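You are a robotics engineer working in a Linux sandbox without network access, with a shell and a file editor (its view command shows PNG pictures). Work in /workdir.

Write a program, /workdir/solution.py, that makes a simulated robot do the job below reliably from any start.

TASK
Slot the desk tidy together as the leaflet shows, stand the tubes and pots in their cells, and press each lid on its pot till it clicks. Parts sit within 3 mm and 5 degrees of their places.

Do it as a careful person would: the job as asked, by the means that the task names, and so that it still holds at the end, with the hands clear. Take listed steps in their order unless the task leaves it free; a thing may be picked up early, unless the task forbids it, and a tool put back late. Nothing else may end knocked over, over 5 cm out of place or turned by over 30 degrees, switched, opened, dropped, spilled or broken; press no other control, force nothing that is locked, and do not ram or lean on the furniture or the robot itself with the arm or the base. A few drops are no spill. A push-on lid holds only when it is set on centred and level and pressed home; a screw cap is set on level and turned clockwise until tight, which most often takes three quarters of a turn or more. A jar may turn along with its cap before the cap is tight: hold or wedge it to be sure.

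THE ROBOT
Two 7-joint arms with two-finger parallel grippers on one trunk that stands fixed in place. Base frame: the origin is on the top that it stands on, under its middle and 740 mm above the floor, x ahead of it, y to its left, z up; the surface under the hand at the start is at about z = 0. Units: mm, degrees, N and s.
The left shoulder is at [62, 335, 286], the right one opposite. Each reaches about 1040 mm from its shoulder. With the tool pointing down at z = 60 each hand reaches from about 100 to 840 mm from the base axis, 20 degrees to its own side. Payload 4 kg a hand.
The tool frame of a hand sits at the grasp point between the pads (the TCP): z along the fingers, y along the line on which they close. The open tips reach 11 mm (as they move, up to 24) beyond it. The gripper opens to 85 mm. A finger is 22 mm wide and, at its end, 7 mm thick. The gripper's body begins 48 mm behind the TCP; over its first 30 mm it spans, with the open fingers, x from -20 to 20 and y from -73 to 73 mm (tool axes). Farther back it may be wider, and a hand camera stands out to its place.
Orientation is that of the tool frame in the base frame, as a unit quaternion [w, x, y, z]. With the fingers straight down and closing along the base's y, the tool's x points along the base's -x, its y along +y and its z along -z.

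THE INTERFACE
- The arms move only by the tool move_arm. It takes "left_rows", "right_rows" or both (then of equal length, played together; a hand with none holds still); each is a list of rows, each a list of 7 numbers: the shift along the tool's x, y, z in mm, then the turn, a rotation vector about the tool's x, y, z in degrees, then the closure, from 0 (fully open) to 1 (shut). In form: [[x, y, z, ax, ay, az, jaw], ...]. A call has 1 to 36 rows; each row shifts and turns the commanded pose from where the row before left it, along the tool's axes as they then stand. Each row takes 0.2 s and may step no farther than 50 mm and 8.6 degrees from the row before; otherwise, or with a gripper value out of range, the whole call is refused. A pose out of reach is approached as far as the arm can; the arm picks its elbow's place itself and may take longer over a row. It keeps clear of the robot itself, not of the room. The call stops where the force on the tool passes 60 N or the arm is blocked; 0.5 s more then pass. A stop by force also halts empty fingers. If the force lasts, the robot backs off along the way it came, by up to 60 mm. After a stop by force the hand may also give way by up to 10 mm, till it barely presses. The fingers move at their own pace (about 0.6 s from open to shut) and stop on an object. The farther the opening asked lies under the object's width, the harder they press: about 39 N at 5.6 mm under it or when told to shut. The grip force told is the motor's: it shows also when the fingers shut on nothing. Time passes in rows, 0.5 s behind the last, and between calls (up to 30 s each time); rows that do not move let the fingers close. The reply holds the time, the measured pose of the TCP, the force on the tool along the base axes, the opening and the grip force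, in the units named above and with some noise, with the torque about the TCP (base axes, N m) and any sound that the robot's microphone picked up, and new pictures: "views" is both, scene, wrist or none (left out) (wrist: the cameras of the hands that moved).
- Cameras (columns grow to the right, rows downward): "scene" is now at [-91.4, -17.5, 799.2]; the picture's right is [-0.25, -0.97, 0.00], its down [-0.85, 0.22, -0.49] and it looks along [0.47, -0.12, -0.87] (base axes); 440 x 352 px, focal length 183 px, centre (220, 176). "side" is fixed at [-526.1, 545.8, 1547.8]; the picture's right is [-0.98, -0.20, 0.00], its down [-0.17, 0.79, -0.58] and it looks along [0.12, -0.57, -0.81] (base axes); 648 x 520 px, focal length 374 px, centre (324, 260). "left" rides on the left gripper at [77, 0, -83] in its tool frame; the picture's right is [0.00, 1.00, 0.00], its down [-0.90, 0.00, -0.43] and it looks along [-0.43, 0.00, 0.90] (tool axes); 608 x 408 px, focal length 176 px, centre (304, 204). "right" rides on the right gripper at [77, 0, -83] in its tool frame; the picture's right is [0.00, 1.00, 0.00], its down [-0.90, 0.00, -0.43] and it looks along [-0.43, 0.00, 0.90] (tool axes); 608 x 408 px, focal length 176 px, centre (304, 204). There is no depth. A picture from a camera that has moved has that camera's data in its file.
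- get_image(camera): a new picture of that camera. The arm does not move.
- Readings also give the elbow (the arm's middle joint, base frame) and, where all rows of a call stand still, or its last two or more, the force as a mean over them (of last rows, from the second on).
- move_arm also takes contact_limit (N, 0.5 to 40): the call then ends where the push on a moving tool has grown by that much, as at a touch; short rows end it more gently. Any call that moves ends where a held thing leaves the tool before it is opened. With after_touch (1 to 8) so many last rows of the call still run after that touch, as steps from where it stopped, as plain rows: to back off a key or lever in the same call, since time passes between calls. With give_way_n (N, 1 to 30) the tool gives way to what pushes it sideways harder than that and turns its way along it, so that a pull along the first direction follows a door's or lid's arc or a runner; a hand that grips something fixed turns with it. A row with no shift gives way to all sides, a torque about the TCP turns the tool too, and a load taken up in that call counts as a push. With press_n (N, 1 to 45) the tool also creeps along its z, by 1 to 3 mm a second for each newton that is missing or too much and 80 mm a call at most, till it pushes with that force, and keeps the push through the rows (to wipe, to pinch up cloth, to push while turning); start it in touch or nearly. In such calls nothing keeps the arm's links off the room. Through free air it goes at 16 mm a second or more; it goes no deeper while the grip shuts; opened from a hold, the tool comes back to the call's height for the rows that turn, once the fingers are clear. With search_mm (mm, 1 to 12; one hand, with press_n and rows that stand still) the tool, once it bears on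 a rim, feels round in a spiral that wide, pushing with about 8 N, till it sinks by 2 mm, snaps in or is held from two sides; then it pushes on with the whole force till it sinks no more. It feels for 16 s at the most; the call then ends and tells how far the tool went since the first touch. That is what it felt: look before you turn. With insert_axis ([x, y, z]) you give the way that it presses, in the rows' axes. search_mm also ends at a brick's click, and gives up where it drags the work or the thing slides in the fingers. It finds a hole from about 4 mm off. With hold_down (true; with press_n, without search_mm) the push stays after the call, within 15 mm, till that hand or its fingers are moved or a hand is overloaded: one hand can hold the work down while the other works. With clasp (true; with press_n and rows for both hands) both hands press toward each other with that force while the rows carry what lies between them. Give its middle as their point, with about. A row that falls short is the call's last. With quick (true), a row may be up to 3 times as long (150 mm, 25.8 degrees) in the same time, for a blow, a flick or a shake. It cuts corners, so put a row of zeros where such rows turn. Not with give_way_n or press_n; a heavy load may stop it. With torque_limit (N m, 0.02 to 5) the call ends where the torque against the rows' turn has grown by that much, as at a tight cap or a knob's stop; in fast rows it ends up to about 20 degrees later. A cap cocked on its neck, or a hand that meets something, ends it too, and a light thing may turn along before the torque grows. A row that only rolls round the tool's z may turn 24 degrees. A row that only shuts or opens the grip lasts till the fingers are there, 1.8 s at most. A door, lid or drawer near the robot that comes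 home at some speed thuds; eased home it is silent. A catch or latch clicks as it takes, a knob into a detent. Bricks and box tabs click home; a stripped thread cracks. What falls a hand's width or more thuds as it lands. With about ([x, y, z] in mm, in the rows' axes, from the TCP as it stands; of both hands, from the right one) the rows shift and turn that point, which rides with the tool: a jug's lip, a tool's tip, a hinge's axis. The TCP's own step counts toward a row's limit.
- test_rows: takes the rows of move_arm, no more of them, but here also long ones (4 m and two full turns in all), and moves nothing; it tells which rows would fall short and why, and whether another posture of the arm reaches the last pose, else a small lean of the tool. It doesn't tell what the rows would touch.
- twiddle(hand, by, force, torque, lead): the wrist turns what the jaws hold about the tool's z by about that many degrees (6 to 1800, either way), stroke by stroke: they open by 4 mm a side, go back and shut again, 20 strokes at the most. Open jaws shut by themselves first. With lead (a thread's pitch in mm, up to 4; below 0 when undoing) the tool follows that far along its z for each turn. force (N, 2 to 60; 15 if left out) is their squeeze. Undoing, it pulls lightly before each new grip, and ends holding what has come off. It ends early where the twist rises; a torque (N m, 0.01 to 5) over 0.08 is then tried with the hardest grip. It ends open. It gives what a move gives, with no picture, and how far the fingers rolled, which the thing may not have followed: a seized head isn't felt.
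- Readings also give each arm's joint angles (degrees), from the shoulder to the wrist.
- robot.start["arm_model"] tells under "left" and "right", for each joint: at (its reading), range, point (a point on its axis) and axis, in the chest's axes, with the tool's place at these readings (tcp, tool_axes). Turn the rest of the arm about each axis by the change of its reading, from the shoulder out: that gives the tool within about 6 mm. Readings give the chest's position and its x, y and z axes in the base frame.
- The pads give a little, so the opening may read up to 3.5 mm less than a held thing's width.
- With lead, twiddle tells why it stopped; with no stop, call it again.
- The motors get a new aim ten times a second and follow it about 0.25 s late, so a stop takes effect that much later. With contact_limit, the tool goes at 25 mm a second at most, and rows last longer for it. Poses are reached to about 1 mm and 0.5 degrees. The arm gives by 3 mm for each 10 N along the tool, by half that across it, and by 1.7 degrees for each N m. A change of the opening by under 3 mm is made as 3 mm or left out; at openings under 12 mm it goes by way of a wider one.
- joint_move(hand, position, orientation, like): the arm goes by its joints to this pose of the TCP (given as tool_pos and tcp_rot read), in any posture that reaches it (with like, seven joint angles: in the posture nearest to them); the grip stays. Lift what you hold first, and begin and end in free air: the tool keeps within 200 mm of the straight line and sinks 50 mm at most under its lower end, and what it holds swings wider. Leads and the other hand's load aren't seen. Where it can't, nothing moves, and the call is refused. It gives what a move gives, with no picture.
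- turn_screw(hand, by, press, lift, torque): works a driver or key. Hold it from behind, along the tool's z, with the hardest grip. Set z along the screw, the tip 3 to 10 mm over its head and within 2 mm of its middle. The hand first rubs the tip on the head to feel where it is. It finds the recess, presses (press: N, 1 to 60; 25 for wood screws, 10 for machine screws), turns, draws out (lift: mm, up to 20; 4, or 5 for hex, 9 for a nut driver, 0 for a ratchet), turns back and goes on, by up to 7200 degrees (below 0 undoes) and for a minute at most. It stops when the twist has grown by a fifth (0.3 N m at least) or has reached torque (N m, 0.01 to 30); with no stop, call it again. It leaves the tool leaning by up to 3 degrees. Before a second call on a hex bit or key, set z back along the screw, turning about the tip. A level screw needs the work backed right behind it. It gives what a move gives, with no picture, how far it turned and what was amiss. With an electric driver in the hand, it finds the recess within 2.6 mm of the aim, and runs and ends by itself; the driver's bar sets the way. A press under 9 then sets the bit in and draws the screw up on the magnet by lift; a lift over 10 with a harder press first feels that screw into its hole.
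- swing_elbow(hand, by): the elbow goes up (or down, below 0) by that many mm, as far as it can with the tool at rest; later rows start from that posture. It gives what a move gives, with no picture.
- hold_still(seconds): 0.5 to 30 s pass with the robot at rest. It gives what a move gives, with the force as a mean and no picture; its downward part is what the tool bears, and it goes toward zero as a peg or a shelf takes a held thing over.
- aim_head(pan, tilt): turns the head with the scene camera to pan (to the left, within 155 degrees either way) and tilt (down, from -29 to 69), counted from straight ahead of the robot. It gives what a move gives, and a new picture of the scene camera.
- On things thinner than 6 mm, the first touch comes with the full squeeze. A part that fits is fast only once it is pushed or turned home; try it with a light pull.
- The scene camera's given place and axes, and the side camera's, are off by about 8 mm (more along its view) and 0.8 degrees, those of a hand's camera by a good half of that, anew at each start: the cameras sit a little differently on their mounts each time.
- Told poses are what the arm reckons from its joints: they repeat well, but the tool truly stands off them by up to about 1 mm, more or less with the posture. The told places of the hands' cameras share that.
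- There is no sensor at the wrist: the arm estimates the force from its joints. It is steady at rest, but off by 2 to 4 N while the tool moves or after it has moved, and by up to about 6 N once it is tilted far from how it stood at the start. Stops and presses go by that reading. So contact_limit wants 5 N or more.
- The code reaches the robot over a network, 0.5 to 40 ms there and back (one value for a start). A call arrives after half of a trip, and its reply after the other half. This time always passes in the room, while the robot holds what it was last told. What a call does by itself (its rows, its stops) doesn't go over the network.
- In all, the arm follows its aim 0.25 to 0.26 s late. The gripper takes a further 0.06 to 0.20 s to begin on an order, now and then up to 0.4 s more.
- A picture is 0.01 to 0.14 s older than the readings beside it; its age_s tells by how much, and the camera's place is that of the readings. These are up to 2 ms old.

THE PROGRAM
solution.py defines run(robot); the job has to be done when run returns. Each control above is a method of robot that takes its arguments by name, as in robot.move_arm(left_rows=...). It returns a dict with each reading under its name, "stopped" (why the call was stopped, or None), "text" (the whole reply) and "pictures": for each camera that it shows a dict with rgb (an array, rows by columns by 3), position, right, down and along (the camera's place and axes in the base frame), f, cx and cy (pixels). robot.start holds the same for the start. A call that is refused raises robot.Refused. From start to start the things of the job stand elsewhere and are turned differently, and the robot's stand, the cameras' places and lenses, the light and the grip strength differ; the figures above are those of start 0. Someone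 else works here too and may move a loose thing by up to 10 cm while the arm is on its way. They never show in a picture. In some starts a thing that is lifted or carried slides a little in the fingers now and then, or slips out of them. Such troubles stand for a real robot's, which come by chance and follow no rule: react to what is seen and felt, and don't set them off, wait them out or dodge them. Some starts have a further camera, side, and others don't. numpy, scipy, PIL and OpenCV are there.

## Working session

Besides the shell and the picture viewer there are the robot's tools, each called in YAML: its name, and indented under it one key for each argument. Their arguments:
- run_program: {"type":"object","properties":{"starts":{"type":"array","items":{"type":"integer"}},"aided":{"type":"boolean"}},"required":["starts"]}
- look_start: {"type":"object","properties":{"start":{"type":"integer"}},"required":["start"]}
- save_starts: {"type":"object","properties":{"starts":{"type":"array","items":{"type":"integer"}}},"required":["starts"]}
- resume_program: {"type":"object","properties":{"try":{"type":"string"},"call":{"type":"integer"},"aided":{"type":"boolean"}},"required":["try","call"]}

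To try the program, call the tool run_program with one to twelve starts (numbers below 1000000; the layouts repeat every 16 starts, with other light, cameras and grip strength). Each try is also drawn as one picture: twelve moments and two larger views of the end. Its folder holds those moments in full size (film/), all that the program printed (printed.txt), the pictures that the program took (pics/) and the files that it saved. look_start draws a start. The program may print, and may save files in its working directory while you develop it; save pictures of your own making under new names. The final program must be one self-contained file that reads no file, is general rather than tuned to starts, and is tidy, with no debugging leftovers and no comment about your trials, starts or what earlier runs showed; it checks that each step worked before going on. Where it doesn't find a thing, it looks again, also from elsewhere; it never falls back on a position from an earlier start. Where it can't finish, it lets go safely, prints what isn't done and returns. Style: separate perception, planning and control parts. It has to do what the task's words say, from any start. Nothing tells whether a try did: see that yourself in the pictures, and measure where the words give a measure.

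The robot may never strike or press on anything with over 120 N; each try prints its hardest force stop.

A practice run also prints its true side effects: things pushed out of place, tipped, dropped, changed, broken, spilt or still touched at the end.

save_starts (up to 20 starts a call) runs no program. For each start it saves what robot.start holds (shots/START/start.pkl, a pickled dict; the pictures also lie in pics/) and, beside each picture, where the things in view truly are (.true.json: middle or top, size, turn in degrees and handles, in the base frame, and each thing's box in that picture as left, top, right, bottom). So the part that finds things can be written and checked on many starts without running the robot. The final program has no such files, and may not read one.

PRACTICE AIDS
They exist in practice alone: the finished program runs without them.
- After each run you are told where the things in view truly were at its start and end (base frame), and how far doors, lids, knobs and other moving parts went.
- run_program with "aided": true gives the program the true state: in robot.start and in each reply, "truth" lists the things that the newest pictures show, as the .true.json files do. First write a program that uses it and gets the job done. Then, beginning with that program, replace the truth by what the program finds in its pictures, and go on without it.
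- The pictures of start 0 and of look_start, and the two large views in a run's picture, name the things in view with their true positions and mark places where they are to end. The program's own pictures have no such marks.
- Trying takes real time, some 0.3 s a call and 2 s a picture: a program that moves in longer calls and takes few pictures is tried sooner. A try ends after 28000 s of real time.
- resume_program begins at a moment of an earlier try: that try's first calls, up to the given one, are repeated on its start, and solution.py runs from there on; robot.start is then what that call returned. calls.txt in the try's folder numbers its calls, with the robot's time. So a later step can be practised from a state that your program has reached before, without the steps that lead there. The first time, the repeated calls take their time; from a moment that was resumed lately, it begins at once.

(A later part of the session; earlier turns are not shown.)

View /workdir/pics/m.png

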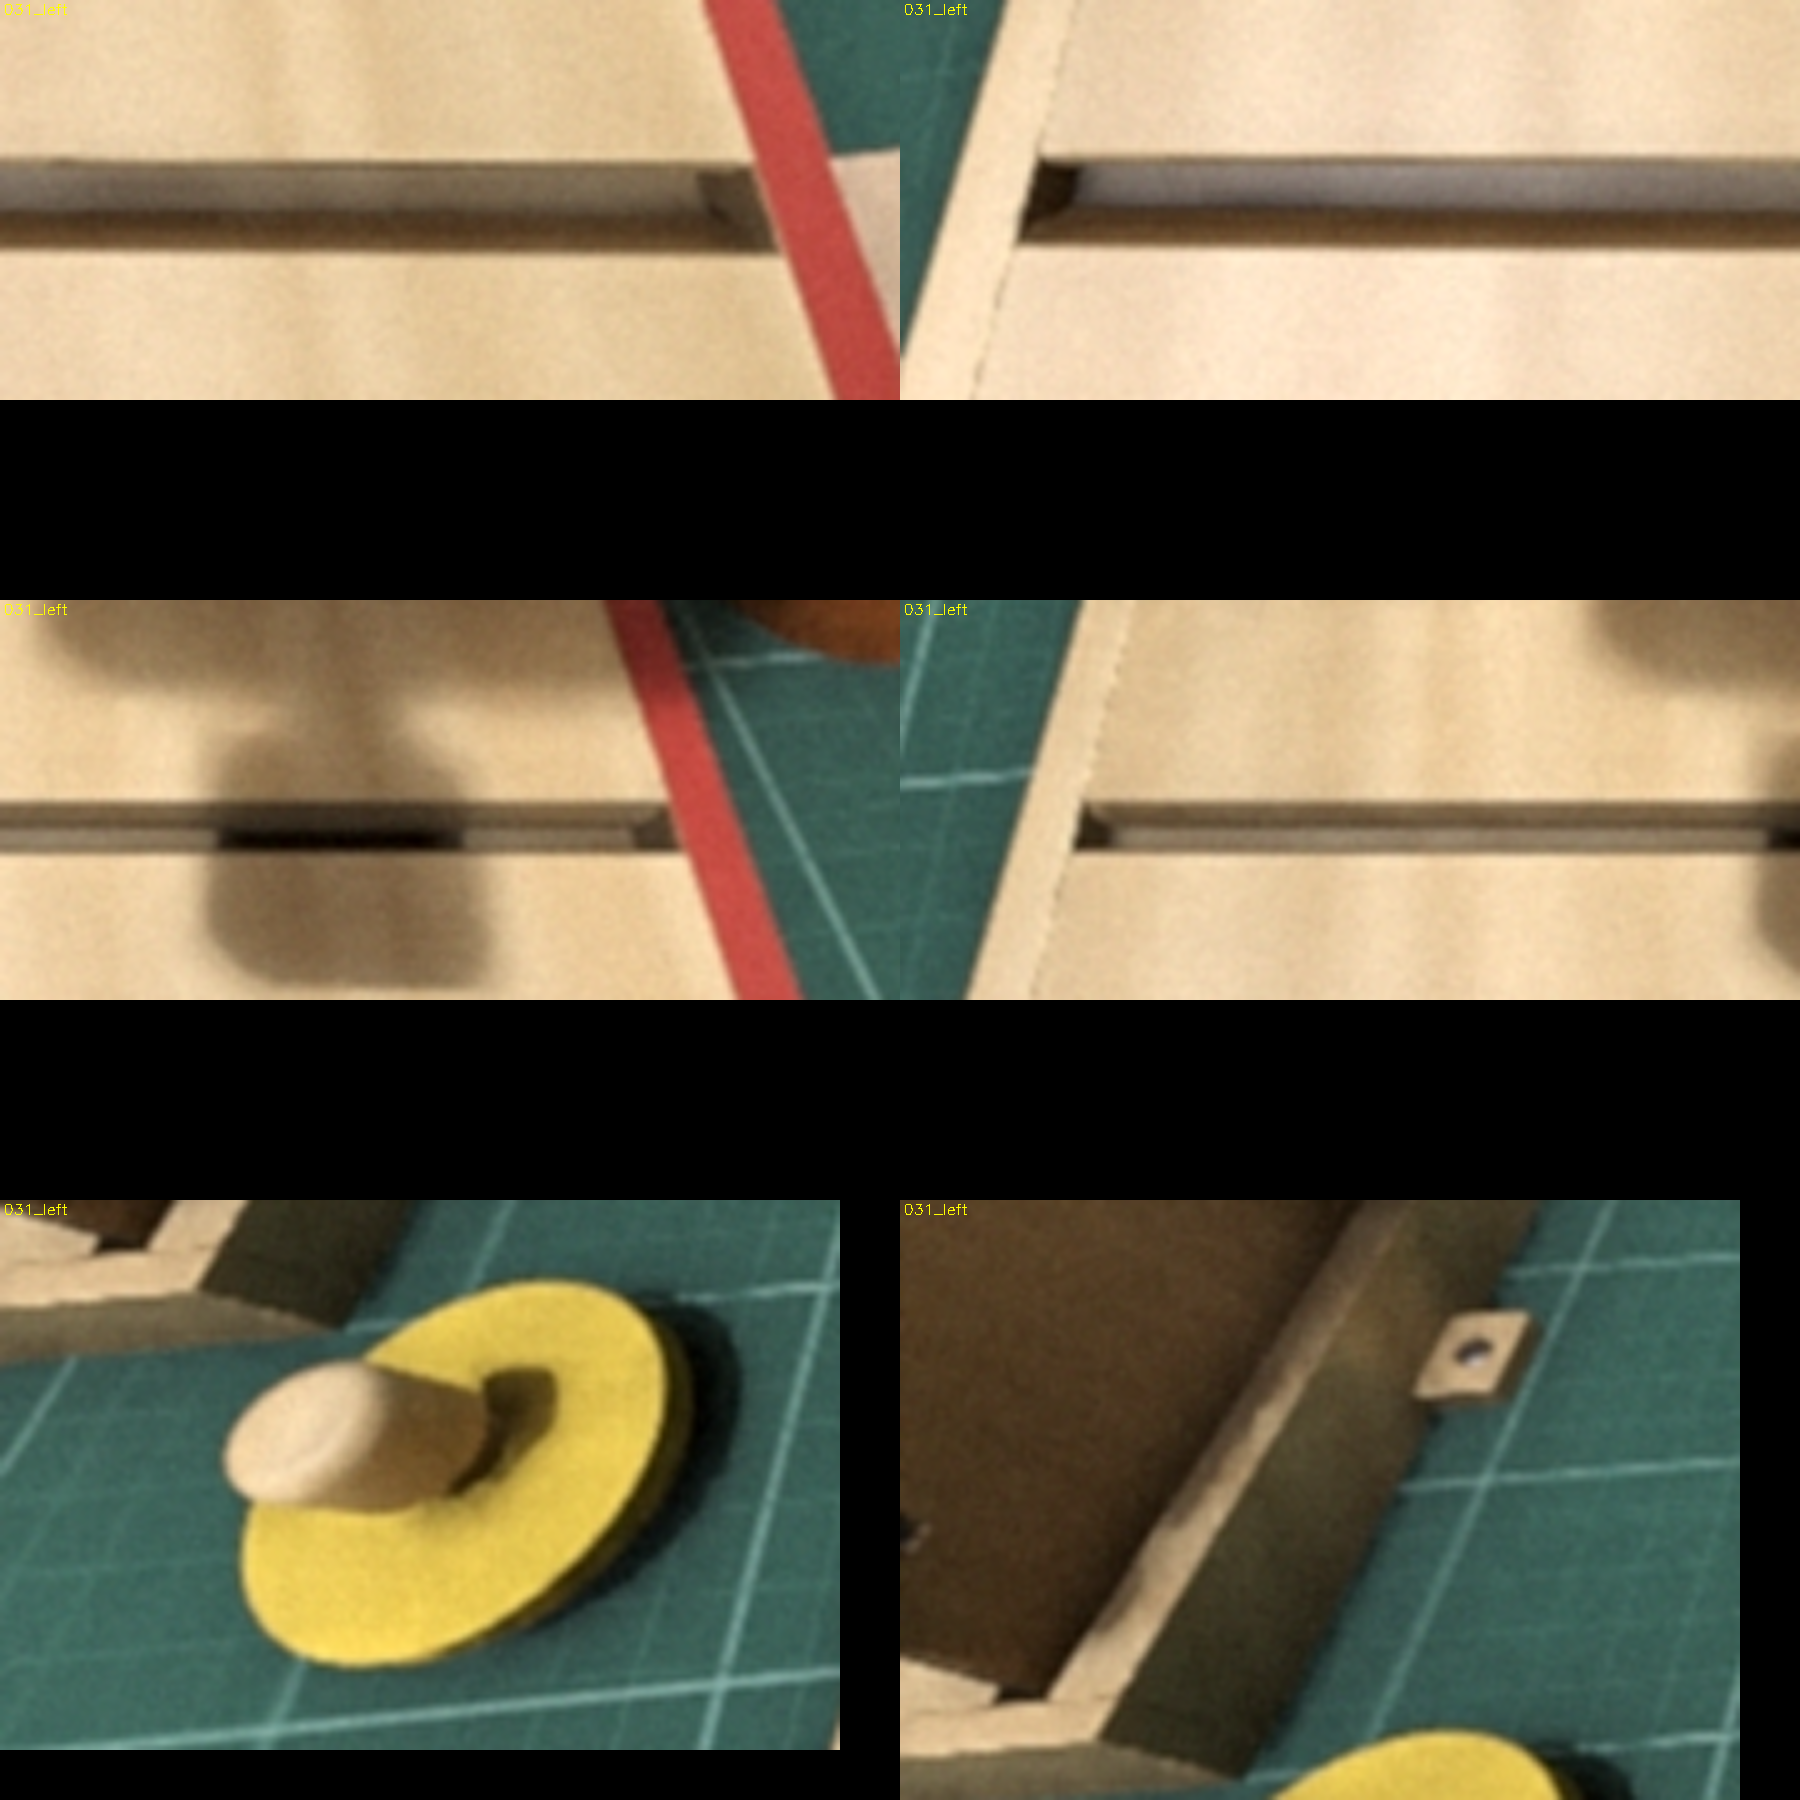

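```bash
cd /workdir; cat > dev/t.py <<'E'
from vt import *
from scipy.spatial.transform import Rotation as Rot
for s in range(0,16,3):
    st=pickle.load(open(f'shots/{s}/start.pkl','rb'))
    for h in('left','right'):
        p=st['pictures'][h]; m=st['arm_model'][h]
        R=np.array(m['tool_axes']).T
        t=np.array(st[h+'_tool_pos'])
        print(s,h,np.round(R.T@(p['position']-t),1),np.round(R.T@p['along'],4),np.round(R.T@p['right'],4), np.round(np.array(m['tcp'])+st['chest position']-t,1))
E
python3 dev/t.py
cat > dev/cal0.py <<'E'
from vt import *
from scipy.spatial.transform import Rotation as Rot
from scipy.optimize import least_squares
from scipy.ndimage import map_coordinates
L=pickle.load(open('runs/004_start0/log.pkl','rb'))
def cam(p,c):
    R=np.array([p['right'],p['down'],p['along']]).T
    return p['position']+R@c[:3],R@Rot.from_rotvec(c[3:6],degrees=True).as_matrix(),p['f']*(1+c[6]),c[7]
def pr(C,P):
    d=(P-C[0])@C[1]; q=d[:,:2]/d[:,2:]
    q=q*(1+C[3]*(q**2).sum(1,keepdims=True))
    return q*C[2]+[303.5,203.5]
def model(d):
    pitch,gw,hu,vb,vs,vf=d
    P=[];T=[];N=[];K=[]
    def add(a,b,n,k,m):
        for s in (np.arange(m)+.5)/m:
            P.append(np.array(a)*(1-s)+np.array(b)*s);T.append((np.array(b)-a)/np.linalg.norm(np.array(b)-a));N.append(n);K.append(k)
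    for i in range(4):
        for sg in(-1,1):
            u=(i-1.5)*pitch+sg*gw; add([u,-62,0],[u,62,0],[-sg,0,0],0,20)
    for sg in(-1,1): add([sg*hu,-62,0],[sg*hu,70,0],[sg,0,0],1,20)
    add([-95,vb,0],[95,vb,0],[0,1,0],2,30)
    for i in range(3): add([(i-1.5)*56+7,vs,0],[(i-.5)*56-7,vs,0],[0,-1,0],3,10)
    add([-95,vf,0],[95,vf,0],[0,-1,0],4,30)
    return map(np.array,(P,T,N,K))
def world(b,P,pt=True):
    R=Rot.from_euler('z',b[2],degrees=True).as_matrix()@Rot.from_rotvec([b[4],b[5],0],degrees=True).as_matrix()
    return P@R.T+(np.array([b[0],b[1],b[3]]) if pt else 0)
for h in('left','right'):
  pics=[r['pictures'][h] for t,hh,r in L if hh==h and t in('cal','close')]
  for free in ('base','f','dims'):
    x=np.r_[np.zeros(8),230,-117,-6,15,0,0,56,3.3,100,75.5,-68.5,-75.5,0.]
    x[2]=7 if h=='left' else 0
    idx=[0,1,2,3,4,5,8,9,10,11,20,15]+([6,7,12,13] if free=='f' else [])+([16,17,18,19] if free=='dims' else [])
    for rng in(5,4,3,2,2):
        P,T,N,K=model(x[14:20]);M=[]
        for p in pics:
            C=cam(p,x[:8]);W=world(x[8:14],P);q=pr(C,W)
            t=pr(C,W+world(x[8:14],T,0)*.1)-q;t/=np.linalg.norm(t,axis=1)[:,None]
            n=np.c_[-t[:,1],t[:,0]];n*=np.sign(((pr(C,W+world(x[8:14],N,0)*.1)-q)*n).sum(1))[:,None]
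            s=np.arange(-rng-1,rng+1.01,.25)
            g=q[:,None,None]+s[None,:,None,None]*n[:,None,None]+np.arange(-2,2.1)[None,None,:,None]*t[:,None,None]
            im=p['rgb'].astype(float)
            pf=np.stack([map_coordinates(im[...,c],[g[...,1],g[...,0]],order=3,mode='nearest').mean(2) for c in range(3)],-1)
            ch=np.where((K==4)[:,None],pf[...,0]-pf[...,1],pf[...,1])
            d=ch[:,:-4]-ch[:,4:]; ss=s[2:-2]
            j=np.clip(d.argmax(1),1,d.shape[1]-2);i=np.arange(len(j))
            a,b,c=d[i,j-1],d[i,j],d[i,j+1];off=ss[j]+.25*np.clip(.5*(a-c)/np.minimum(a-2*b+c,-1e-6),-1,1)
            ok=(b>10)&(abs(off)<rng)&(pf.max(2).min(1)>30)&(q[:,1]<240)&(q>4).all(1)&(q[:,0]<604)
            M.append((ok,q+off[:,None]*n,n))
        def res(y):
            z=x.copy();z[idx]=y;P,T,N,K=model(z[14:20]);W=world(z[8:14],P)
            return np.concatenate([(((pr(cam(p,z[:8]),W)-m)*n).sum(1)+z[20]*(K!=4))[ok] for p,(ok,m,n) in zip(pics,M)])
        o=least_squares(res,x[idx],loss='cauchy',f_scale=rng/6,x_scale='jac');x[idx]=o.x
    r=res(o.x);print(h,free,len(r),'mad',np.median(abs(r)).round(3),'\n cam',x[:8].round(3),'\n base',x[8:14].round(2),'dims',x[14:].round(2))
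    if free=='dims':
        for p,(ok,m,n) in zip(pics,M):
            def r2(b):
                return (((pr(cam(p,x[:8]),world(np.r_[b,x[12:14]],P))-m)*n).sum(1)+x[20]*(K!=4))[ok]
            o=least_squares(r2,x[8:12],loss='cauchy',f_scale=.3);print('   ',(o.x-x[8:12]).round(2),np.median(abs(o.fun)).round(3),ok.sum())
E
python3 dev/cal0.py
```

```text
0 left [ 77.2  -0.  -81.9] [-4.304e-01  1.000e-04  9.026e-01] [-2.e-04  1.e+00 -3.e-04] [-0.1 -0.1  0. ]
0 right [ 76.9   0.2 -82.6] [-4.304e-01  2.000e-04  9.026e-01] [-3.e-04  1.e+00 -4.e-04] [-0.  -0.1 -0.1]
3 left [ 77.4   0.1 -81.4] [-4.304e-01 -9.000e-04  9.026e-01] [-9.e-04  1.e+00  6.e-04] [ 0.   0.1 -0.1]
3 right [ 76.7   0.2 -82.4] [-0.4302 -0.001   0.9027] [-1.1e-03  1.0e+00  6.0e-04] [0.4 0.2 0.2]
6 left [ 76.6  -0.2 -82.2] [-0.4305 -0.0019  0.9026] [-0.      1.      0.0022] [-0.1  0.2  0.1]
6 right [ 76.8   0.1 -82.5] [-0.4304 -0.0014  0.9027] [0.     1.     0.0016] [ 0.   0.3 -0.1]
9 left [ 76.6  -0.  -82. ] [-4.304e-01 -6.000e-04  9.027e-01] [-0.e+00  1.e+00  5.e-04] [0.  0.1 0.2]
9 right [ 76.9  -0.  -82.6] [-4.305e-01 -6.000e-04  9.026e-01] [-2.e-04  1.e+00  6.e-04] [0.3 0.  0.1]
12 left [ 77.2   0.3 -82.2] [-4.309e-01 -4.000e-04  9.024e-01] [-8.e-04  1.e+00 -0.e+00] [-0.  -0.1  0.3]
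12 right [ 76.7   0.2 -82.8] [-4.311e-01 -5.000e-04  9.023e-01] [-8.e-04  1.e+00  2.e-04] [0. 0. 0.]
15 left [ 77.6   0.1 -81.3] [-0.4303  0.0016  0.9027] [ 0.0015  1.     -0.001 ] [ 0.   0.2 -0.1]
15 right [ 76.9   0.2 -82.7] [-0.4301  0.0012  0.9028] [ 1.6e-03  1.0e+00 -6.0e-04] [0.  0.4 0.1]
left base 3006 mad 0.171 
 cam [ 0.711 -2.634  8.036 -0.177  0.272 -0.398  0.     0.   ] 
 base [ 229.75 -117.39   -5.57   13.16    0.      0.  ] dims [ 56.     3.57 100.    75.5  -68.5  -75.5    0.4 ]
left f 3009 mad 0.157 
 cam [ 9.200e-02 -3.087e+00  8.691e+00 -3.210e-01  4.450e-01 -5.080e-01
 -4.000e-03 -4.000e-03] 
 base [ 2.2967e+02 -1.1734e+02 -5.3800e+00  1.3420e+01 -1.6000e-01 -2.9000e-01] dims [ 56.     3.57 100.    75.5  -68.5  -75.5    0.41]
left dims 980 mad 0.202 
 cam [ 0.714 -2.827  8.216 -0.204  0.275 -0.455  0.     0.   ] 
 base [ 192.26 -503.44   -5.54   13.03    0.      0.  ] dims [5.6000e+01 1.2650e+01 9.7430e+01 4.6339e+02 3.1946e+02 3.1202e+02
 4.6000e-01]
    [ 2.03 -0.03  0.03 -0.1 ] 0.129 85
    [ 2.24016212e+06 -2.16369770e+05 -9.35100000e+01  6.67970000e+02] 0.112 84
    [-4.7181e+02  4.5660e+01 -0.0000e+00  1.0000e-01] 0.085 82
    [-4.18803e+03  4.05930e+02  1.00000e-02 -7.00000e-02] 0.105 82
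    [ 5.2131e+02 -5.0470e+01  5.0000e-02 -9.0000e-02] 0.12 83
    [ 5.7784e+02 -5.6010e+01  3.0000e-02 -3.0000e-02] 0.12 83
    [ 2.2431e+02 -2.1850e+01  1.1000e-01 -2.0000e-02] 0.116 80
    [ 2.43711498e+06 -2.36192260e+05 -6.99000000e+00 -1.34100000e+01] 0.137 90
    [ 2.70000911e+06 -2.61945040e+05 -2.15000000e+01  1.62030000e+02] 0.116 89
    [-1.1  -0.08 -0.04 -0.12] 0.092 83
    [-6.0611e+02  5.8730e+01 -1.0000e-02 -3.0000e-02] 0.109 83
    [ 1.7256e+02 -1.6320e+01  2.0000e-02  6.5000e-01] 0.094 56
right base 2758 mad 0.161 
 cam [ 1.63  -4.492 -3.806 -0.267  0.328 -0.63   0.     0.   ] 
 base [ 230.47 -117.4    -5.25   13.89    0.      0.  ] dims [ 56.     3.5  100.    75.5  -68.5  -75.5    0.32]
right f 2754 mad 0.15 
 cam [ 1.968e+00 -4.866e+00 -2.945e+00 -3.560e-01  2.970e-01 -8.430e-01
 -2.000e-03 -7.000e-03] 
 base [ 2.3036e+02 -1.1745e+02 -5.0600e+00  1.3910e+01  1.0000e-01 -3.5000e-01] dims [ 56.     3.48 100.    75.5  -68.5  -75.5    0.3 ]
right dims 2624 mad 0.148 
 cam [ 1.827 -4.499 -3.843 -0.274  0.296 -0.635  0.     0.   ] 
 base [289.53 522.24  -5.27  13.85   0.     0.  ] dims [ 5.6000e+01  3.7000e+00  9.9650e+01 -5.6687e+02 -7.1070e+02 -7.1816e+02
  4.6000e-01]
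    [-5.710e+01 -6.174e+02 -0.000e+00  2.500e-01] 0.114 265
    [-5.6830e+01 -6.1769e+02 -3.0000e-02 -1.2000e-01] 0.158 203
    [-5.7250e+01 -6.1757e+02 -1.0000e-02  8.0000e-02] 0.117 258
    [-5.6910e+01 -6.1747e+02  2.0000e-02  3.4000e-01] 0.101 247
    [-5.7250e+01 -6.1703e+02  7.0000e-02 -1.0000e-02] 0.115 226
    [-5.6980e+01 -6.1747e+02 -0.0000e+00  2.1000e-01] 0.142 241
    [-5.686e+01 -6.176e+02 -3.000e-02  1.600e-01] 0.106 255
    [-5.6890e+01 -6.1724e+02 -7.0000e-02  0.0000e+00] 0.097 192
    [-5.7240e+01 -6.1769e+02  4.0000e-02  2.2000e-01] 0.097 251
    [-5.7060e+01 -6.1705e+02  3.0000e-02  3.6000e-01] 0.095 263
    [-5.7080e+01 -6.1723e+02  5.0000e-02  1.2000e-01] 0.124 223
```

```bash
cd /workdir; cat > dev/e3.py <<'E'
import time
def run(robot):
    x=X(robot)
    def show(tag,h='left'):
        p,R=x.pose(h); print(tag,'t',x.last['time'],p,np.round(Rot.from_matrix(R@DOWN.T).as_rotvec(degrees=True),2),x.last[h+'_contact_force'],x.last[h+'_wrist_torque'])
    x.go('right',[400,-480,330],DOWN)
    x.go('left',[350,100,200],DOWN); show('a')
    for i in range(2):
        x.last=robot.hold_still(seconds=0.5); show('hold')
    for i in range(3):
        x.last=robot.move_arm(left_rows=[[0,0,0,0,0,0,0]]); show('zero')
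    for i in range(6):
        x.last=robot.move_arm(left_rows=[[0,0.3,0,0,0,0,0]]); show('y+.3')
    for i in range(6):
        x.last=robot.move_arm(left_rows=[[0,-0.3,0,0,0,0,0]]); show('y-.3')
    for i in range(5):
        x.last=robot.move_arm(left_rows=[[0,0,0,0,0,0.2,0]]); show('rz+.2')
    for i in range(4):
        x.last=robot.move_arm(left_rows=[[0,0,5,0,0,0,0]]); show('z+5')
    for i in range(4):
        x.last=robot.move_arm(left_rows=[[0,0,1,0,0,0,0]]*5); show('z+5 slow')
    for i in range(3):
        x.last=robot.move_arm(left_rows=[[0,0,5,0,0,0,0]],contact_limit=5); show('z+5 cl')
    for i in range(4):
        x.go('left',[350,100,150],DOWN); show('servo')
        pc=robot.get_image(camera='left')['pictures']['left']; p,R=x.pose('left'); print('   cam',np.round(R.T@(pc['position']-p),2),pc['position'])
    for j in (0.5,0.9):
        x.go('left',[350,100,150],DOWN,jaw=j); x.last=robot.hold_still(seconds=1); show('jaw')
        pc=robot.get_image(camera='left')['pictures']['left']; p,R=x.pose('left'); print('   cam',np.round(R.T@(pc['position']-p),2),pc['position'])
    x.go('left',[350,100,280],DOWN,jaw=0)
    t=time.time()
    x.last=robot.joint_move(hand='left',position=[300,0,280],orientation=R2q(Rz(180)@DOWN)); show('jm'); print(x.last['text'],time.time()-t)
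    pc=robot.get_image(camera='left')['pictures']['left']; p,R=x.pose('left'); print('   cam',np.round(R.T@(pc['position']-p),2),pc['position'])
    x.look('left',[330,60,330],180,40,'post')
    x.last=robot.joint_move(hand='left',position=[100,200,330],orientation=R2q(Rz(-100)@Ry(-40)@DOWN)); show('jm'); print(x.last['text'])
    x.snap('left','post')
E
cat dev/xlib.py dev/e3.py > solution.py
```

```text
(no output)
```

run_program:
  starts: [0]
  aided: true

```text
start 0: the program ran to its end; ended at 54 s after 56 calls; force stops 0; side effects: none; picture: runs/005_start0/film.png
truly, at the start (base frame, mm): grooved base middle [230.0, -117.0, 8.0], turned -6.0 degrees; sloping panel middle [355.0, 163.0, 43.0], turned -90.0 degrees; sloping panel middle [355.0, 129.0, 43.0], turned -90.0 degrees; sloping panel middle [355.0, 95.0, 43.0], turned -90.0 degrees; sloping panel middle [355.0, 61.0, 43.0], turned -90.0 degrees; low slotted panel middle [436.0, -100.0, 23.0], turned -90.0 degrees; medium slotted panel middle [470.0, -100.0, 30.0], turned -90.0 degrees; tall slotted panel middle [504.0, -100.0, 37.0], turned -90.0 degrees; blue pen tube middle [424.0, -285.0, 56.0], turned 99.0 degrees; teal pen tube middle [391.0, -382.0, 50.0], turned 6.0 degrees; purple pen tube middle [110.0, -248.0, 44.0], turned -104.0 degrees; red little pot middle [177.0, -351.0, 31.0], turned -178.0 degrees; orange little pot middle [299.0, -243.0, 31.0], turned -86.0 degrees; yellow little pot middle [489.0, -409.0, 31.0], turned 30.0 degrees; red pot lid middle [193.0, 123.0, 13.0], turned -98.0 degrees; orange pot lid middle [482.0, 180.0, 13.0], turned 17.0 degrees
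truly, at the end (base frame, mm): grooved base middle [230.0, -117.0, 8.0], turned -6.0 degrees; sloping panel middle [355.0, 163.0, 43.0], turned -90.0 degrees; sloping panel middle [355.0, 129.0, 43.0], turned -90.0 degrees; sloping panel middle [355.0, 95.0, 43.0], turned -90.0 degrees; sloping panel middle [355.0, 61.0, 43.0], turned -90.0 degrees; low slotted panel middle [436.0, -100.0, 23.0], turned -90.0 degrees; medium slotted panel middle [470.0, -100.0, 30.0], turned -90.0 degrees; tall slotted panel middle [504.0, -100.0, 37.0], turned -90.0 degrees; blue pen tube middle [424.0, -285.0, 56.0], turned 99.0 degrees; teal pen tube middle [391.0, -382.0, 50.0], turned 6.0 degrees; purple pen tube middle [110.0, -248.0, 44.0], turned -104.0 degrees; red little pot middle [177.0, -351.0, 31.0], turned -178.0 degrees; orange little pot middle [299.0, -243.0, 31.0], turned -86.0 degrees; yellow little pot middle [489.0, -409.0, 31.0], turned 30.0 degrees; red pot lid middle [193.0, 123.0, 13.0], turned -98.0 degrees; orange pot lid middle [482.0, 180.0, 13.0], turned 17.0 degrees
 99.1 232.3]
left -> [350 100 150] err [-0.4  0.2  0.6] 0.11 [24.1, 21.6, -18.4, 113.8, 9.3, 46.0, 132.3] F [0.6, -0.1, -0.4] open 42.8
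jaw t 35.3 [349.6 100.2 150.6] [ 0.    0.   -0.11] [0.8, 0.0, -0.3] [0.1, 0.04, -0.02]
   cam [ 77.4    0.25 -81.6 ] [272.2 100.6 232.2]
left -> [350 100 150] err [-0.4  0.5 -0.5] 0.11 [24.1, 21.7, -18.4, 113.9, 9.3, 45.8, 132.3] F [0.7, -0.6, -1.3] open 9.6
jaw t 38.0 [349.6 100.5 149.5] [ 0.    0.   -0.11] [0.6, -0.4, -1.3] [0.12, 0.03, -0.05]
   cam [ 77.2   -0.15 -81.9 ] [272.4 100.5 231.4]
left -> [350 100 280] err [0.6 0.5 0.5] 0.54 [20.5, 11.3, -21.3, 99.8, 4.4, 69.3, 136.9] F [2.0, -0.9, 0.1] open 85.2
jm t 49.0 [300.5  -0.  280.3] [  0.18   0.   179.89] [0.4, 0.1, -0.2] [0.12, 0.06, 0.05]
time: 49.0
left_tool_pos: [300.5, -0.0, 280.3]
left_tcp_rot: [0.0, 1.0, -0.001, -0.001]
left_contact_force: [0.4, 0.1, -0.2]
left_wrist_torque: [0.12, 0.06, 0.05]
left_opening: 85.2
left_grasp_force: 0.0
left_joint angles: [84.1, 17.3, 40.7, 94.7, -11.9, 72.4, -40.9]
left_elbow: [80.1, 202.0, 685.9]
right_tool_pos: [399.9, -480.3, 329.7]
right_tcp_rot: [0.0, 0.0, 1.0, 0.0]
right_contact_force: [1.5, 0.2, 0.0]
right_wrist_torque: [-0.15, 0.21, 0.1]
right_opening: 85.2
right_grasp_force: 0.0
right_joint angles: [21.9, 11.5, 56.6, 94.2, -9.7, 79.6, -144.1]
right_elbow: [146.0, -304.2, 697.1]
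chest position: [-0.1, -0.0, 285.8]
chest axes: [[1.0, 0.0, 0.0], [0.0, 1.0, 0.0], [0.0, 0.0, 1.0]]
head pan, tilt: [-14.3, 60.8] 5.6827943325042725
   cam [ 76.44  -0.25 -81.85] [3.771e+02 1.000e-01 3.620e+02]
left -> [217.7  60.  315.9] err [-0.2 -0.4 -0.7] 0.5 [63.2, 24.1, 37.9, 92.3, -30.1, 105.9, -21.3] F [2.3, 1.1, -0.9] open 85.2
jm t 53.8 [100.3 199.9 329.8] [-34.72 -29.29 -95.29] [0.0, 2.3, -0.4] [-0.03, 0.0, 0.19]
time: 53.8
left_tool_pos: [100.3, 199.9, 329.8]
left_tcp_rot: [0.221, 0.719, 0.605, -0.262]
left_contact_force: [0.0, 2.3, -0.4]
left_wrist_torque: [-0.03, 0.0, 0.19]
left_opening: 85.2
left_grasp_force: 0.0
left_joint angles: [11.8, -35.0, 21.4, 135.7, -26.4, 88.9, -72.0]
left_elbow: [-172.9, 383.9, 632.3]
right_tool_pos: [399.9, -480.3, 329.7]
right_tcp_rot: [0.0, 0.0, 1.0, 0.0]
right_contact_force: [1.5, 0.2, 0.1]
right_wrist_torque: [-0.15, 0.22, 0.12]
right_opening: 85.2
right_grasp_force: 0.0
right_joint angles: [21.9, 11.5, 56.6, 94.2, -9.7, 79.6, -144.1]
right_elbow: [146.0, -304.2, 697.1]
chest position: [-0.1, -0.0, 285.8]
chest axes: [[1.0, 0.0, 0.0], [0.0, 1.0, 0.0], [0.0, 0.0, 1.0]]
head pan, tilt: [-14.3, 60.8]
```

```bash
cd /workdir; head -54 runs/005_start0/printed.txt | cut -c1-130; P=runs/005_start0/pics; python3 dev/mont.py pics/m.png 2 1.3 1 $(ls $P/*left.png | tail -2)
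```

```text
right -> [ 400 -480  330] err [-0.2 -0.3 -0.5] 0.38 [21.9, 11.3, 56.6, 94.4, -9.8, 79.4, -144.0] F [1.1, -0.5, 0.1] open 85.2
left -> [350 100 200] err [-0.7 -0.1  0.6] 0.11 [21.8, 17.0, -20.9, 109.2, 7.3, 55.1, 134.0] F [1.1, -1.6, 0.0] open 85.2
a t 2.8 [349.3  99.9 200.6] [ 0.   -0.11  0.  ] [1.1, -1.6, 0.0] [0.29, 0.26, -0.16]
hold t 3.8 [349.7  99.5 200.4] [0. 0. 0.] [0.8, -1.6, 0.1] [0.25, 0.23, -0.17]
hold t 4.8 [349.7  99.5 200.4] [0. 0. 0.] [1.0, -1.7, 0.0] [0.25, 0.25, -0.18]
zero t 5.5 [349.7  99.5 200.4] [0. 0. 0.] [1.1, -1.6, 0.1] [0.23, 0.27, -0.19]
zero t 6.2 [349.7  99.5 200.4] [0. 0. 0.] [0.9, -1.6, 0.0] [0.24, 0.24, -0.19]
zero t 6.9 [349.7  99.5 200.4] [0. 0. 0.] [0.9, -1.6, 0.0] [0.24, 0.24, -0.18]
y+.3 t 7.6 [349.7  99.5 200.4] [0. 0. 0.] [0.9, -1.6, 0.0] [0.23, 0.24, -0.18]
y+.3 t 8.3 [350.1 100.7 200.2] [0. 0. 0.] [1.1, -1.3, 0.2] [0.25, 0.24, -0.16]
y+.3 t 9.0 [350.2 100.6 200.4] [0. 0. 0.] [1.1, -1.3, 0.3] [0.26, 0.25, -0.16]
y+.3 t 9.7 [350.1 100.6 200.3] [0. 0. 0.] [1.1, -1.3, 0.2] [0.25, 0.25, -0.16]
y+.3 t 10.4 [350.1 100.6 200.3] [0. 0. 0.] [1.0, -1.3, 0.1] [0.25, 0.25, -0.15]
y+.3 t 11.1 [350.3 101.4 200.2] [0. 0. 0.] [1.0, -1.2, -0.1] [0.2, 0.24, -0.14]
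y-.3 t 11.8 [350.3 101.3 200.3] [0. 0. 0.] [1.1, -1.3, -0.2] [0.2, 0.26, -0.14]
y-.3 t 12.5 [350.  100.3 200.3] [0. 0. 0.] [1.2, -1.1, -0.1] [0.21, 0.3, -0.15]
y-.3 t 13.2 [350.  100.5 200.2] [0. 0. 0.] [1.2, -1.0, 0.0] [0.2, 0.3, -0.14]
y-.3 t 13.9 [350.  100.5 200.3] [0. 0. 0.] [1.1, -1.1, 0.0] [0.21, 0.28, -0.14]
y-.3 t 14.6 [350.  100.5 200.3] [0. 0. 0.] [1.5, -1.0, 0.0] [0.21, 0.33, -0.15]
y-.3 t 15.3 [349.7  99.5 200.4] [0. 0. 0.] [0.6, -1.3, 0.4] [0.21, 0.19, -0.12]
rz+.2 t 16.0 [349.7  99.6 200.3] [0. 0. 0.] [0.6, -1.4, 0.4] [0.23, 0.2, -0.12]
rz+.2 t 16.7 [349.8  99.6 200.3] [ 0.    0.   -0.46] [0.2, -1.2, 0.2] [0.24, 0.17, -0.09]
rz+.2 t 17.4 [349.7  99.6 200.3] [ 0.    0.   -0.46] [0.5, -1.2, 0.1] [0.24, 0.2, -0.1]
rz+.2 t 18.1 [349.7  99.6 200.3] [ 0.    0.   -0.46] [0.5, -1.4, 0.3] [0.26, 0.2, -0.1]
rz+.2 t 18.8 [349.7  99.6 200.3] [ 0.    0.   -1.03] [0.3, -1.6, 0.5] [0.33, 0.21, -0.1]
z+5 t 19.5 [349.8  99.3 195.4] [ 0.    0.   -1.03] [0.5, -1.2, 1.2] [0.28, 0.13, 0.03]
z+5 t 20.2 [350.1  99.1 190.2] [ 0.    0.   -1.03] [0.2, 0.3, 1.4] [0.04, 0.07, 0.04]
z+5 t 20.9 [350.   99.1 185.4] [ 0.    0.   -1.03] [0.7, 0.3, 0.4] [0.03, 0.17, 0.04]
z+5 t 21.6 [349.4  99.7 180.4] [ 0.    0.11 -1.03] [0.1, -0.3, -0.2] [0.12, 0.03, 0.04]
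z+5 slow t 23.1 [349.5  99.2 174.9] [ 0.    0.   -1.03] [0.4, 0.1, -1.0] [0.06, 0.1, -0.01]
z+5 slow t 24.6 [349.8  99.6 170.1] [ 0.    0.11 -1.03] [0.7, -0.5, -1.2] [0.18, 0.19, -0.1]
z+5 slow t 26.1 [349.9  99.2 165. ] [ 0.    0.   -1.03] [1.2, -0.2, 0.0] [0.05, 0.24, -0.02]
z+5 slow t 27.6 [349.8 100.2 160.1] [ 0.    0.   -1.03] [1.8, 1.5, 0.3] [-0.23, 0.37, 0.01]
z+5 cl t 28.4 [349.5  99.9 154.9] [ 0.    0.   -1.03] [0.8, 1.3, 0.3] [-0.07, 0.19, -0.01]
z+5 cl t 29.1 [349.9  99.8 150.2] [ 0.    0.   -1.03] [0.7, 1.0, 0.3] [-0.12, 0.16, 0.0]
z+5 cl t 29.8 [350.3  99.4 145.4] [ 0.    0.   -1.03] [2.0, 1.8, 1.2] [-0.19, 0.2, 0.08]
left -> [350 100 150] err [-0.5  0.3  0. ] 0.0 [24.2, 21.6, -18.3, 113.9, 9.3, 45.8, 132.2] F [0.0, -0.9, -0.8] open 85.2
servo t 30.4 [349.5 100.3 150. ] [0. 0. 0.] [0.0, -0.9, -0.8] [0.12, -0.06, 0.01]
   cam [ 77.4   0.  -81.8] [272.1 100.3 231.8]
left -> [350 100 150] err [-0.5  0.3 -0.3] 0.0 [24.2, 21.7, -18.3, 113.9, 9.3, 45.8, 132.3] F [-0.1, -0.8, -1.0] open 85.2
servo t 31.2 [349.5 100.3 149.7] [0. 0. 0.] [-0.1, -0.8, -1.0] [0.11, -0.06, 0.01]
   cam [ 77.3   0.  -81.8] [272.2 100.3 231.5]
left -> [350 100 150] err [ 0.6  0.3 -0.5] 0.0 [24.1, 21.8, -18.3, 113.7, 9.3, 45.9, 132.3] F [-0.3, -1.2, -1.4] open 85.2
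servo t 31.9 [350.6 100.3 149.5] [0. 0. 0.] [-0.3, -1.2, -1.4] [0.11, -0.12, 0.0]
   cam [ 77.4   0.  -82. ] [273.2 100.3 231.5]
left -> [350 100 150] err [ 0.1 -1.1  0.5] 0.0 [24.3, 21.7, -18.3, 113.6, 9.3, 46.1, 132.2] F [0.3, -0.4, -0.9] open 85.2
servo t 32.6 [350.1  98.9 150.5] [0. 0. 0.] [0.3, -0.4, -0.9] [0.05, 0.0, 0.0]
   cam [ 77.3   0.2 -81.8] [272.8  99.1 232.3]
left -> [350 100 150] err [-0.4  0.2  0.6] 0.11 [24.1, 21.6, -18.4, 113.8, 9.3, 46.0, 132.3] F [0.6, -0.1, -0.4] open 42.8
jaw t 35.3 [349.6 100.2 150.6] [ 0.    0.   -0.11] [0.8, 0.0, -0.3] [0.1, 0.04, -0.02]
   cam [ 77.4    0.25 -81.6 ] [272.2 100.6 232.2]
left -> [350 100 150] err [-0.4  0.5 -0.5] 0.11 [24.1, 21.7, -18.4, 113.9, 9.3, 45.8, 132.3] F [0.7, -0.6, -1.3] open 9.6
jaw t 38.0 [349.6 100.5 149.5] [ 0.    0.   -0.11] [0.6, -0.4, -1.3] [0.12, 0.03, -0.05]
   cam [ 77.2   -0.15 -81.9 ] [272.4 100.5 231.4]
```

View /workdir/pics/m.png

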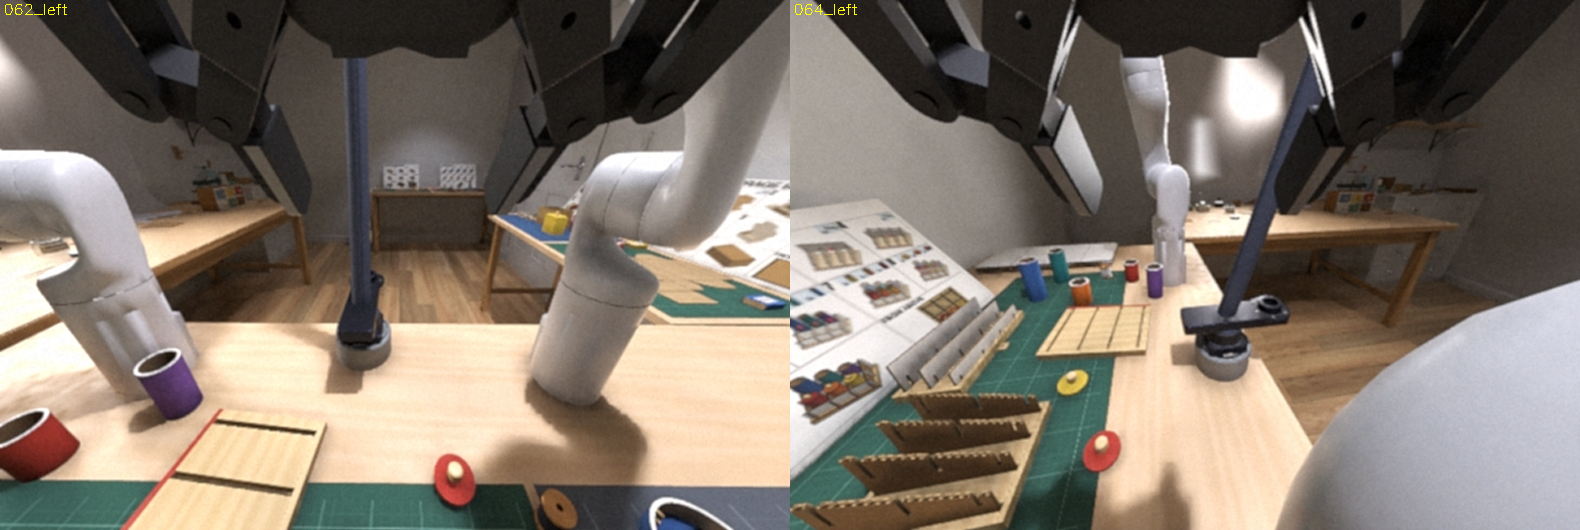

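```bash
cd /workdir; cat > dev/e4.py <<'E'
def run(robot):
    x=X(robot)
    x.go('left',[350,100,200],Rz(30)@DOWN); x.last=robot.hold_still(seconds=0.5)
    p0,R0=x.pose('left')
    def rel():
        p,R=x.pose('left'); return np.round(R0.T@(p-p0),1),np.round(Rot.from_matrix(R0.T@R).as_rotvec(degrees=True),1)
    c=np.zeros(6)
    def step(d,n=1,**kw):
        nonlocal c
        d=np.array(d,float); c=c+d*n
        x.last=robot.move_arm(left_rows=[list(d)+[0]]*n,**kw); print(np.round(c,2),*rel())
    for i in range(20): step([.15,0,0,0,0,0])
    for i in range(20): step([-.15,0,0,0,0,0])
    print('rot')
    for i in range(12): step([0,0,0,0,.1,0])
    for i in range(12): step([0,0,0,0,-.1,0])
    print('down')
    for i in range(10): step([0,0,1,0,0,0])
    print('back and forth')
    for i in range(6):
        x.last=robot.move_arm(left_rows=[[3,0,0,0,0,0,0],[0]*7,[-3,0,0,0,0,0,0],[0]*7]); print(*rel())
    print('press')
    for i in range(4):
        x.last=robot.move_arm(left_rows=[[0]*7]*2,press_n=3); print(*rel(),x.last['stopped'])
    print(x.last['text'])
E
cat dev/xlib.py dev/e4.py > solution.py
```

```text
(no output)
```

run_program:
  starts: [0]
  aided: true

```text
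start 0: the program ran to its end; ended at 66 s after 86 calls; force stops 0; side effects: none; picture: runs/006_start0/film.png
truly, at the start (base frame, mm): grooved base middle [230.0, -117.0, 8.0], turned -6.0 degrees; sloping panel middle [355.0, 163.0, 43.0], turned -90.0 degrees; sloping panel middle [355.0, 129.0, 43.0], turned -90.0 degrees; sloping panel middle [355.0, 95.0, 43.0], turned -90.0 degrees; sloping panel middle [355.0, 61.0, 43.0], turned -90.0 degrees; low slotted panel middle [436.0, -100.0, 23.0], turned -90.0 degrees; medium slotted panel middle [470.0, -100.0, 30.0], turned -90.0 degrees; tall slotted panel middle [504.0, -100.0, 37.0], turned -90.0 degrees; blue pen tube middle [424.0, -285.0, 56.0], turned 99.0 degrees; teal pen tube middle [391.0, -382.0, 50.0], turned 6.0 degrees; purple pen tube middle [110.0, -248.0, 44.0], turned -104.0 degrees; red little pot middle [177.0, -351.0, 31.0], turned -178.0 degrees; orange little pot middle [299.0, -243.0, 31.0], turned -86.0 degrees; yellow little pot middle [489.0, -409.0, 31.0], turned 30.0 degrees; red pot lid middle [193.0, 123.0, 13.0], turned -98.0 degrees; orange pot lid middle [482.0, 180.0, 13.0], turned 17.0 degrees
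truly, at the end (base frame, mm): grooved base middle [230.0, -117.0, 8.0], turned -6.0 degrees; sloping panel middle [355.0, 163.0, 43.0], turned -90.0 degrees; sloping panel middle [355.0, 129.0, 43.0], turned -90.0 degrees; sloping panel middle [355.0, 95.0, 43.0], turned -90.0 degrees; sloping panel middle [355.0, 61.0, 43.0], turned -90.0 degrees; low slotted panel middle [436.0, -100.0, 23.0], turned -90.0 degrees; medium slotted panel middle [470.0, -100.0, 30.0], turned -90.0 degrees; tall slotted panel middle [504.0, -100.0, 37.0], turned -90.0 degrees; blue pen tube middle [424.0, -285.0, 56.0], turned 99.0 degrees; teal pen tube middle [391.0, -382.0, 50.0], turned 6.0 degrees; purple pen tube middle [110.0, -248.0, 44.0], turned -104.0 degrees; red little pot middle [177.0, -351.0, 31.0], turned -178.0 degrees; orange little pot middle [299.0, -243.0, 31.0], turned -86.0 degrees; yellow little pot middle [489.0, -409.0, 31.0], turned 30.0 degrees; red pot lid middle [193.0, 123.0, 13.0], turned -98.0 degrees; orange pot lid middle [482.0, 180.0, 13.0], turned 17.0 degrees
1.2 0. ] [0.2 0.  0.2] [-0.   1.4  0. ]
[0.  0.  0.  0.  1.1 0. ] [0.2 0.  0.2] [-0.   1.4  0. ]
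[0. 0. 0. 0. 1. 0.] [0.2 0.  0.1] [-0.   1.4  0. ]
[0.  0.  0.  0.  0.9 0. ] [0.2 0.  0.1] [-0.   1.4  0. ]
[0.  0.  0.  0.  0.8 0. ] [0.3 0.1 0.3] [0.  0.7 0. ]
[0.  0.  0.  0.  0.7 0. ] [ 0.4 -0.   0.1] [0.  0.7 0. ]
[0.  0.  0.  0.  0.6 0. ] [ 0.4 -0.   0.2] [0.  0.7 0. ]
[0.  0.  0.  0.  0.5 0. ] [ 0.4 -0.   0.2] [0.  0.7 0. ]
[0.  0.  0.  0.  0.4 0. ] [ 0.4 -0.   0.2] [0.  0.7 0. ]
[0.  0.  0.  0.  0.3 0. ] [ 0.4 -0.   0.2] [0.  0.7 0. ]
[0.  0.  0.  0.  0.2 0. ] [ 0.4 -0.   0.2] [0.  0.7 0. ]
[0.  0.  0.  0.  0.1 0. ] [ 0.1  0.2 -0.8] [-0.1  0.2  0. ]
[0. 0. 0. 0. 0. 0.] [ 0.2  0.1 -0.8] [-0.1  0.2  0. ]
down
[0. 0. 1. 0. 0. 0.] [0.1 0.2 1. ] [-0.1  0.2  0. ]
[0. 0. 2. 0. 0. 0.] [0.2 0.1 2.3] [-0.1  0.2  0. ]
[0. 0. 3. 0. 0. 0.] [-0.   0.1  3. ] [-0.1  0.2  0. ]
[0. 0. 4. 0. 0. 0.] [ 0.1 -0.2  4.1] [-0.1  0.2  0. ]
[0. 0. 5. 0. 0. 0.] [-0.   0.2  5.2] [-0.1  0.2  0. ]
[0. 0. 6. 0. 0. 0.] [ 0.2 -0.   5.9] [-0.1  0.2  0. ]
[0. 0. 7. 0. 0. 0.] [0.2 0.  6.6] [-0.1  0.2  0. ]
[0. 0. 8. 0. 0. 0.] [0.1 0.1 8. ] [-0.1  0.2  0. ]
[0. 0. 9. 0. 0. 0.] [0.1 0.1 9. ] [-0.1  0.2  0. ]
[ 0.  0. 10.  0.  0.  0.] [-0.2  0.1 10.1] [-0.1  0.2  0. ]
back and forth
[ 0.   0.2 10.2] [-0.1  0.2  0. ]
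[0.1 0.4 9.9] [-0.1  0.2  0. ]
[-0.1 -0.3  9.9] [-0.1  0.2  0. ]
[ 0.5 -0.6 10.1] [-0.1  0.2  0. ]
[-0.2  0.4 10.2] [-0.1  0.2  0. ]
[ 0.2  0.1 10.3] [-0.1  0.2  0. ]
press
[ 0.5  0.1 12.5] [-0.1  0.2  0. ] None
[ 0.2 -0.1 14.9] [-0.1  0.2  0. ] None
[ 0.2 -0.4 18.5] [-0.1  0.2  0. ] None
[ 0.2 -0.2 21.3] [-0.1  0.2  0. ] None
time: 66.2
left_tool_pos: [349.8, 99.7, 178.8]
left_tcp_rot: [-0.001, -0.259, 0.966, 0.001]
left_contact_force: [0.6, 0.8, 0.5]
left_mean force: [1.13, 0.12, 0.17]
left_wrist_torque: [-0.03, 0.18, 0.11]
left_opening: 85.2
left_grasp_force: 0.1
left_joint angles: [26.8, 18.5, -14.6, 111.1, 5.8, 51.3, 105.7]
left_elbow: [180.0, 276.0, 684.9]
right_tool_pos: [477.1, -459.2, 329.7]
right_tcp_rot: [0.0, 0.0, 1.0, 0.0]
right_contact_force: [0.2, 0.3, 0.1]
right_mean force: [0.18, 0.27, 0.08]
right_wrist_torque: [-0.05, 0.03, -0.02]
right_opening: 85.2
right_grasp_force: 0.1
right_joint angles: [18.6, 22.1, 53.8, 82.7, -17.8, 84.0, -145.0]
right_elbow: [217.1, -285.0, 673.8]
left joints allow a turn about the tool's z of: [140.0, -360.0]
chest position: [-0.1, -0.0, 285.8]
chest axes: [[1.0, 0.0, 0.0], [0.0, 1.0, 0.0], [0.0, 0.0, 1.0]]
head pan, tilt: [-14.3, 60.8]
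```

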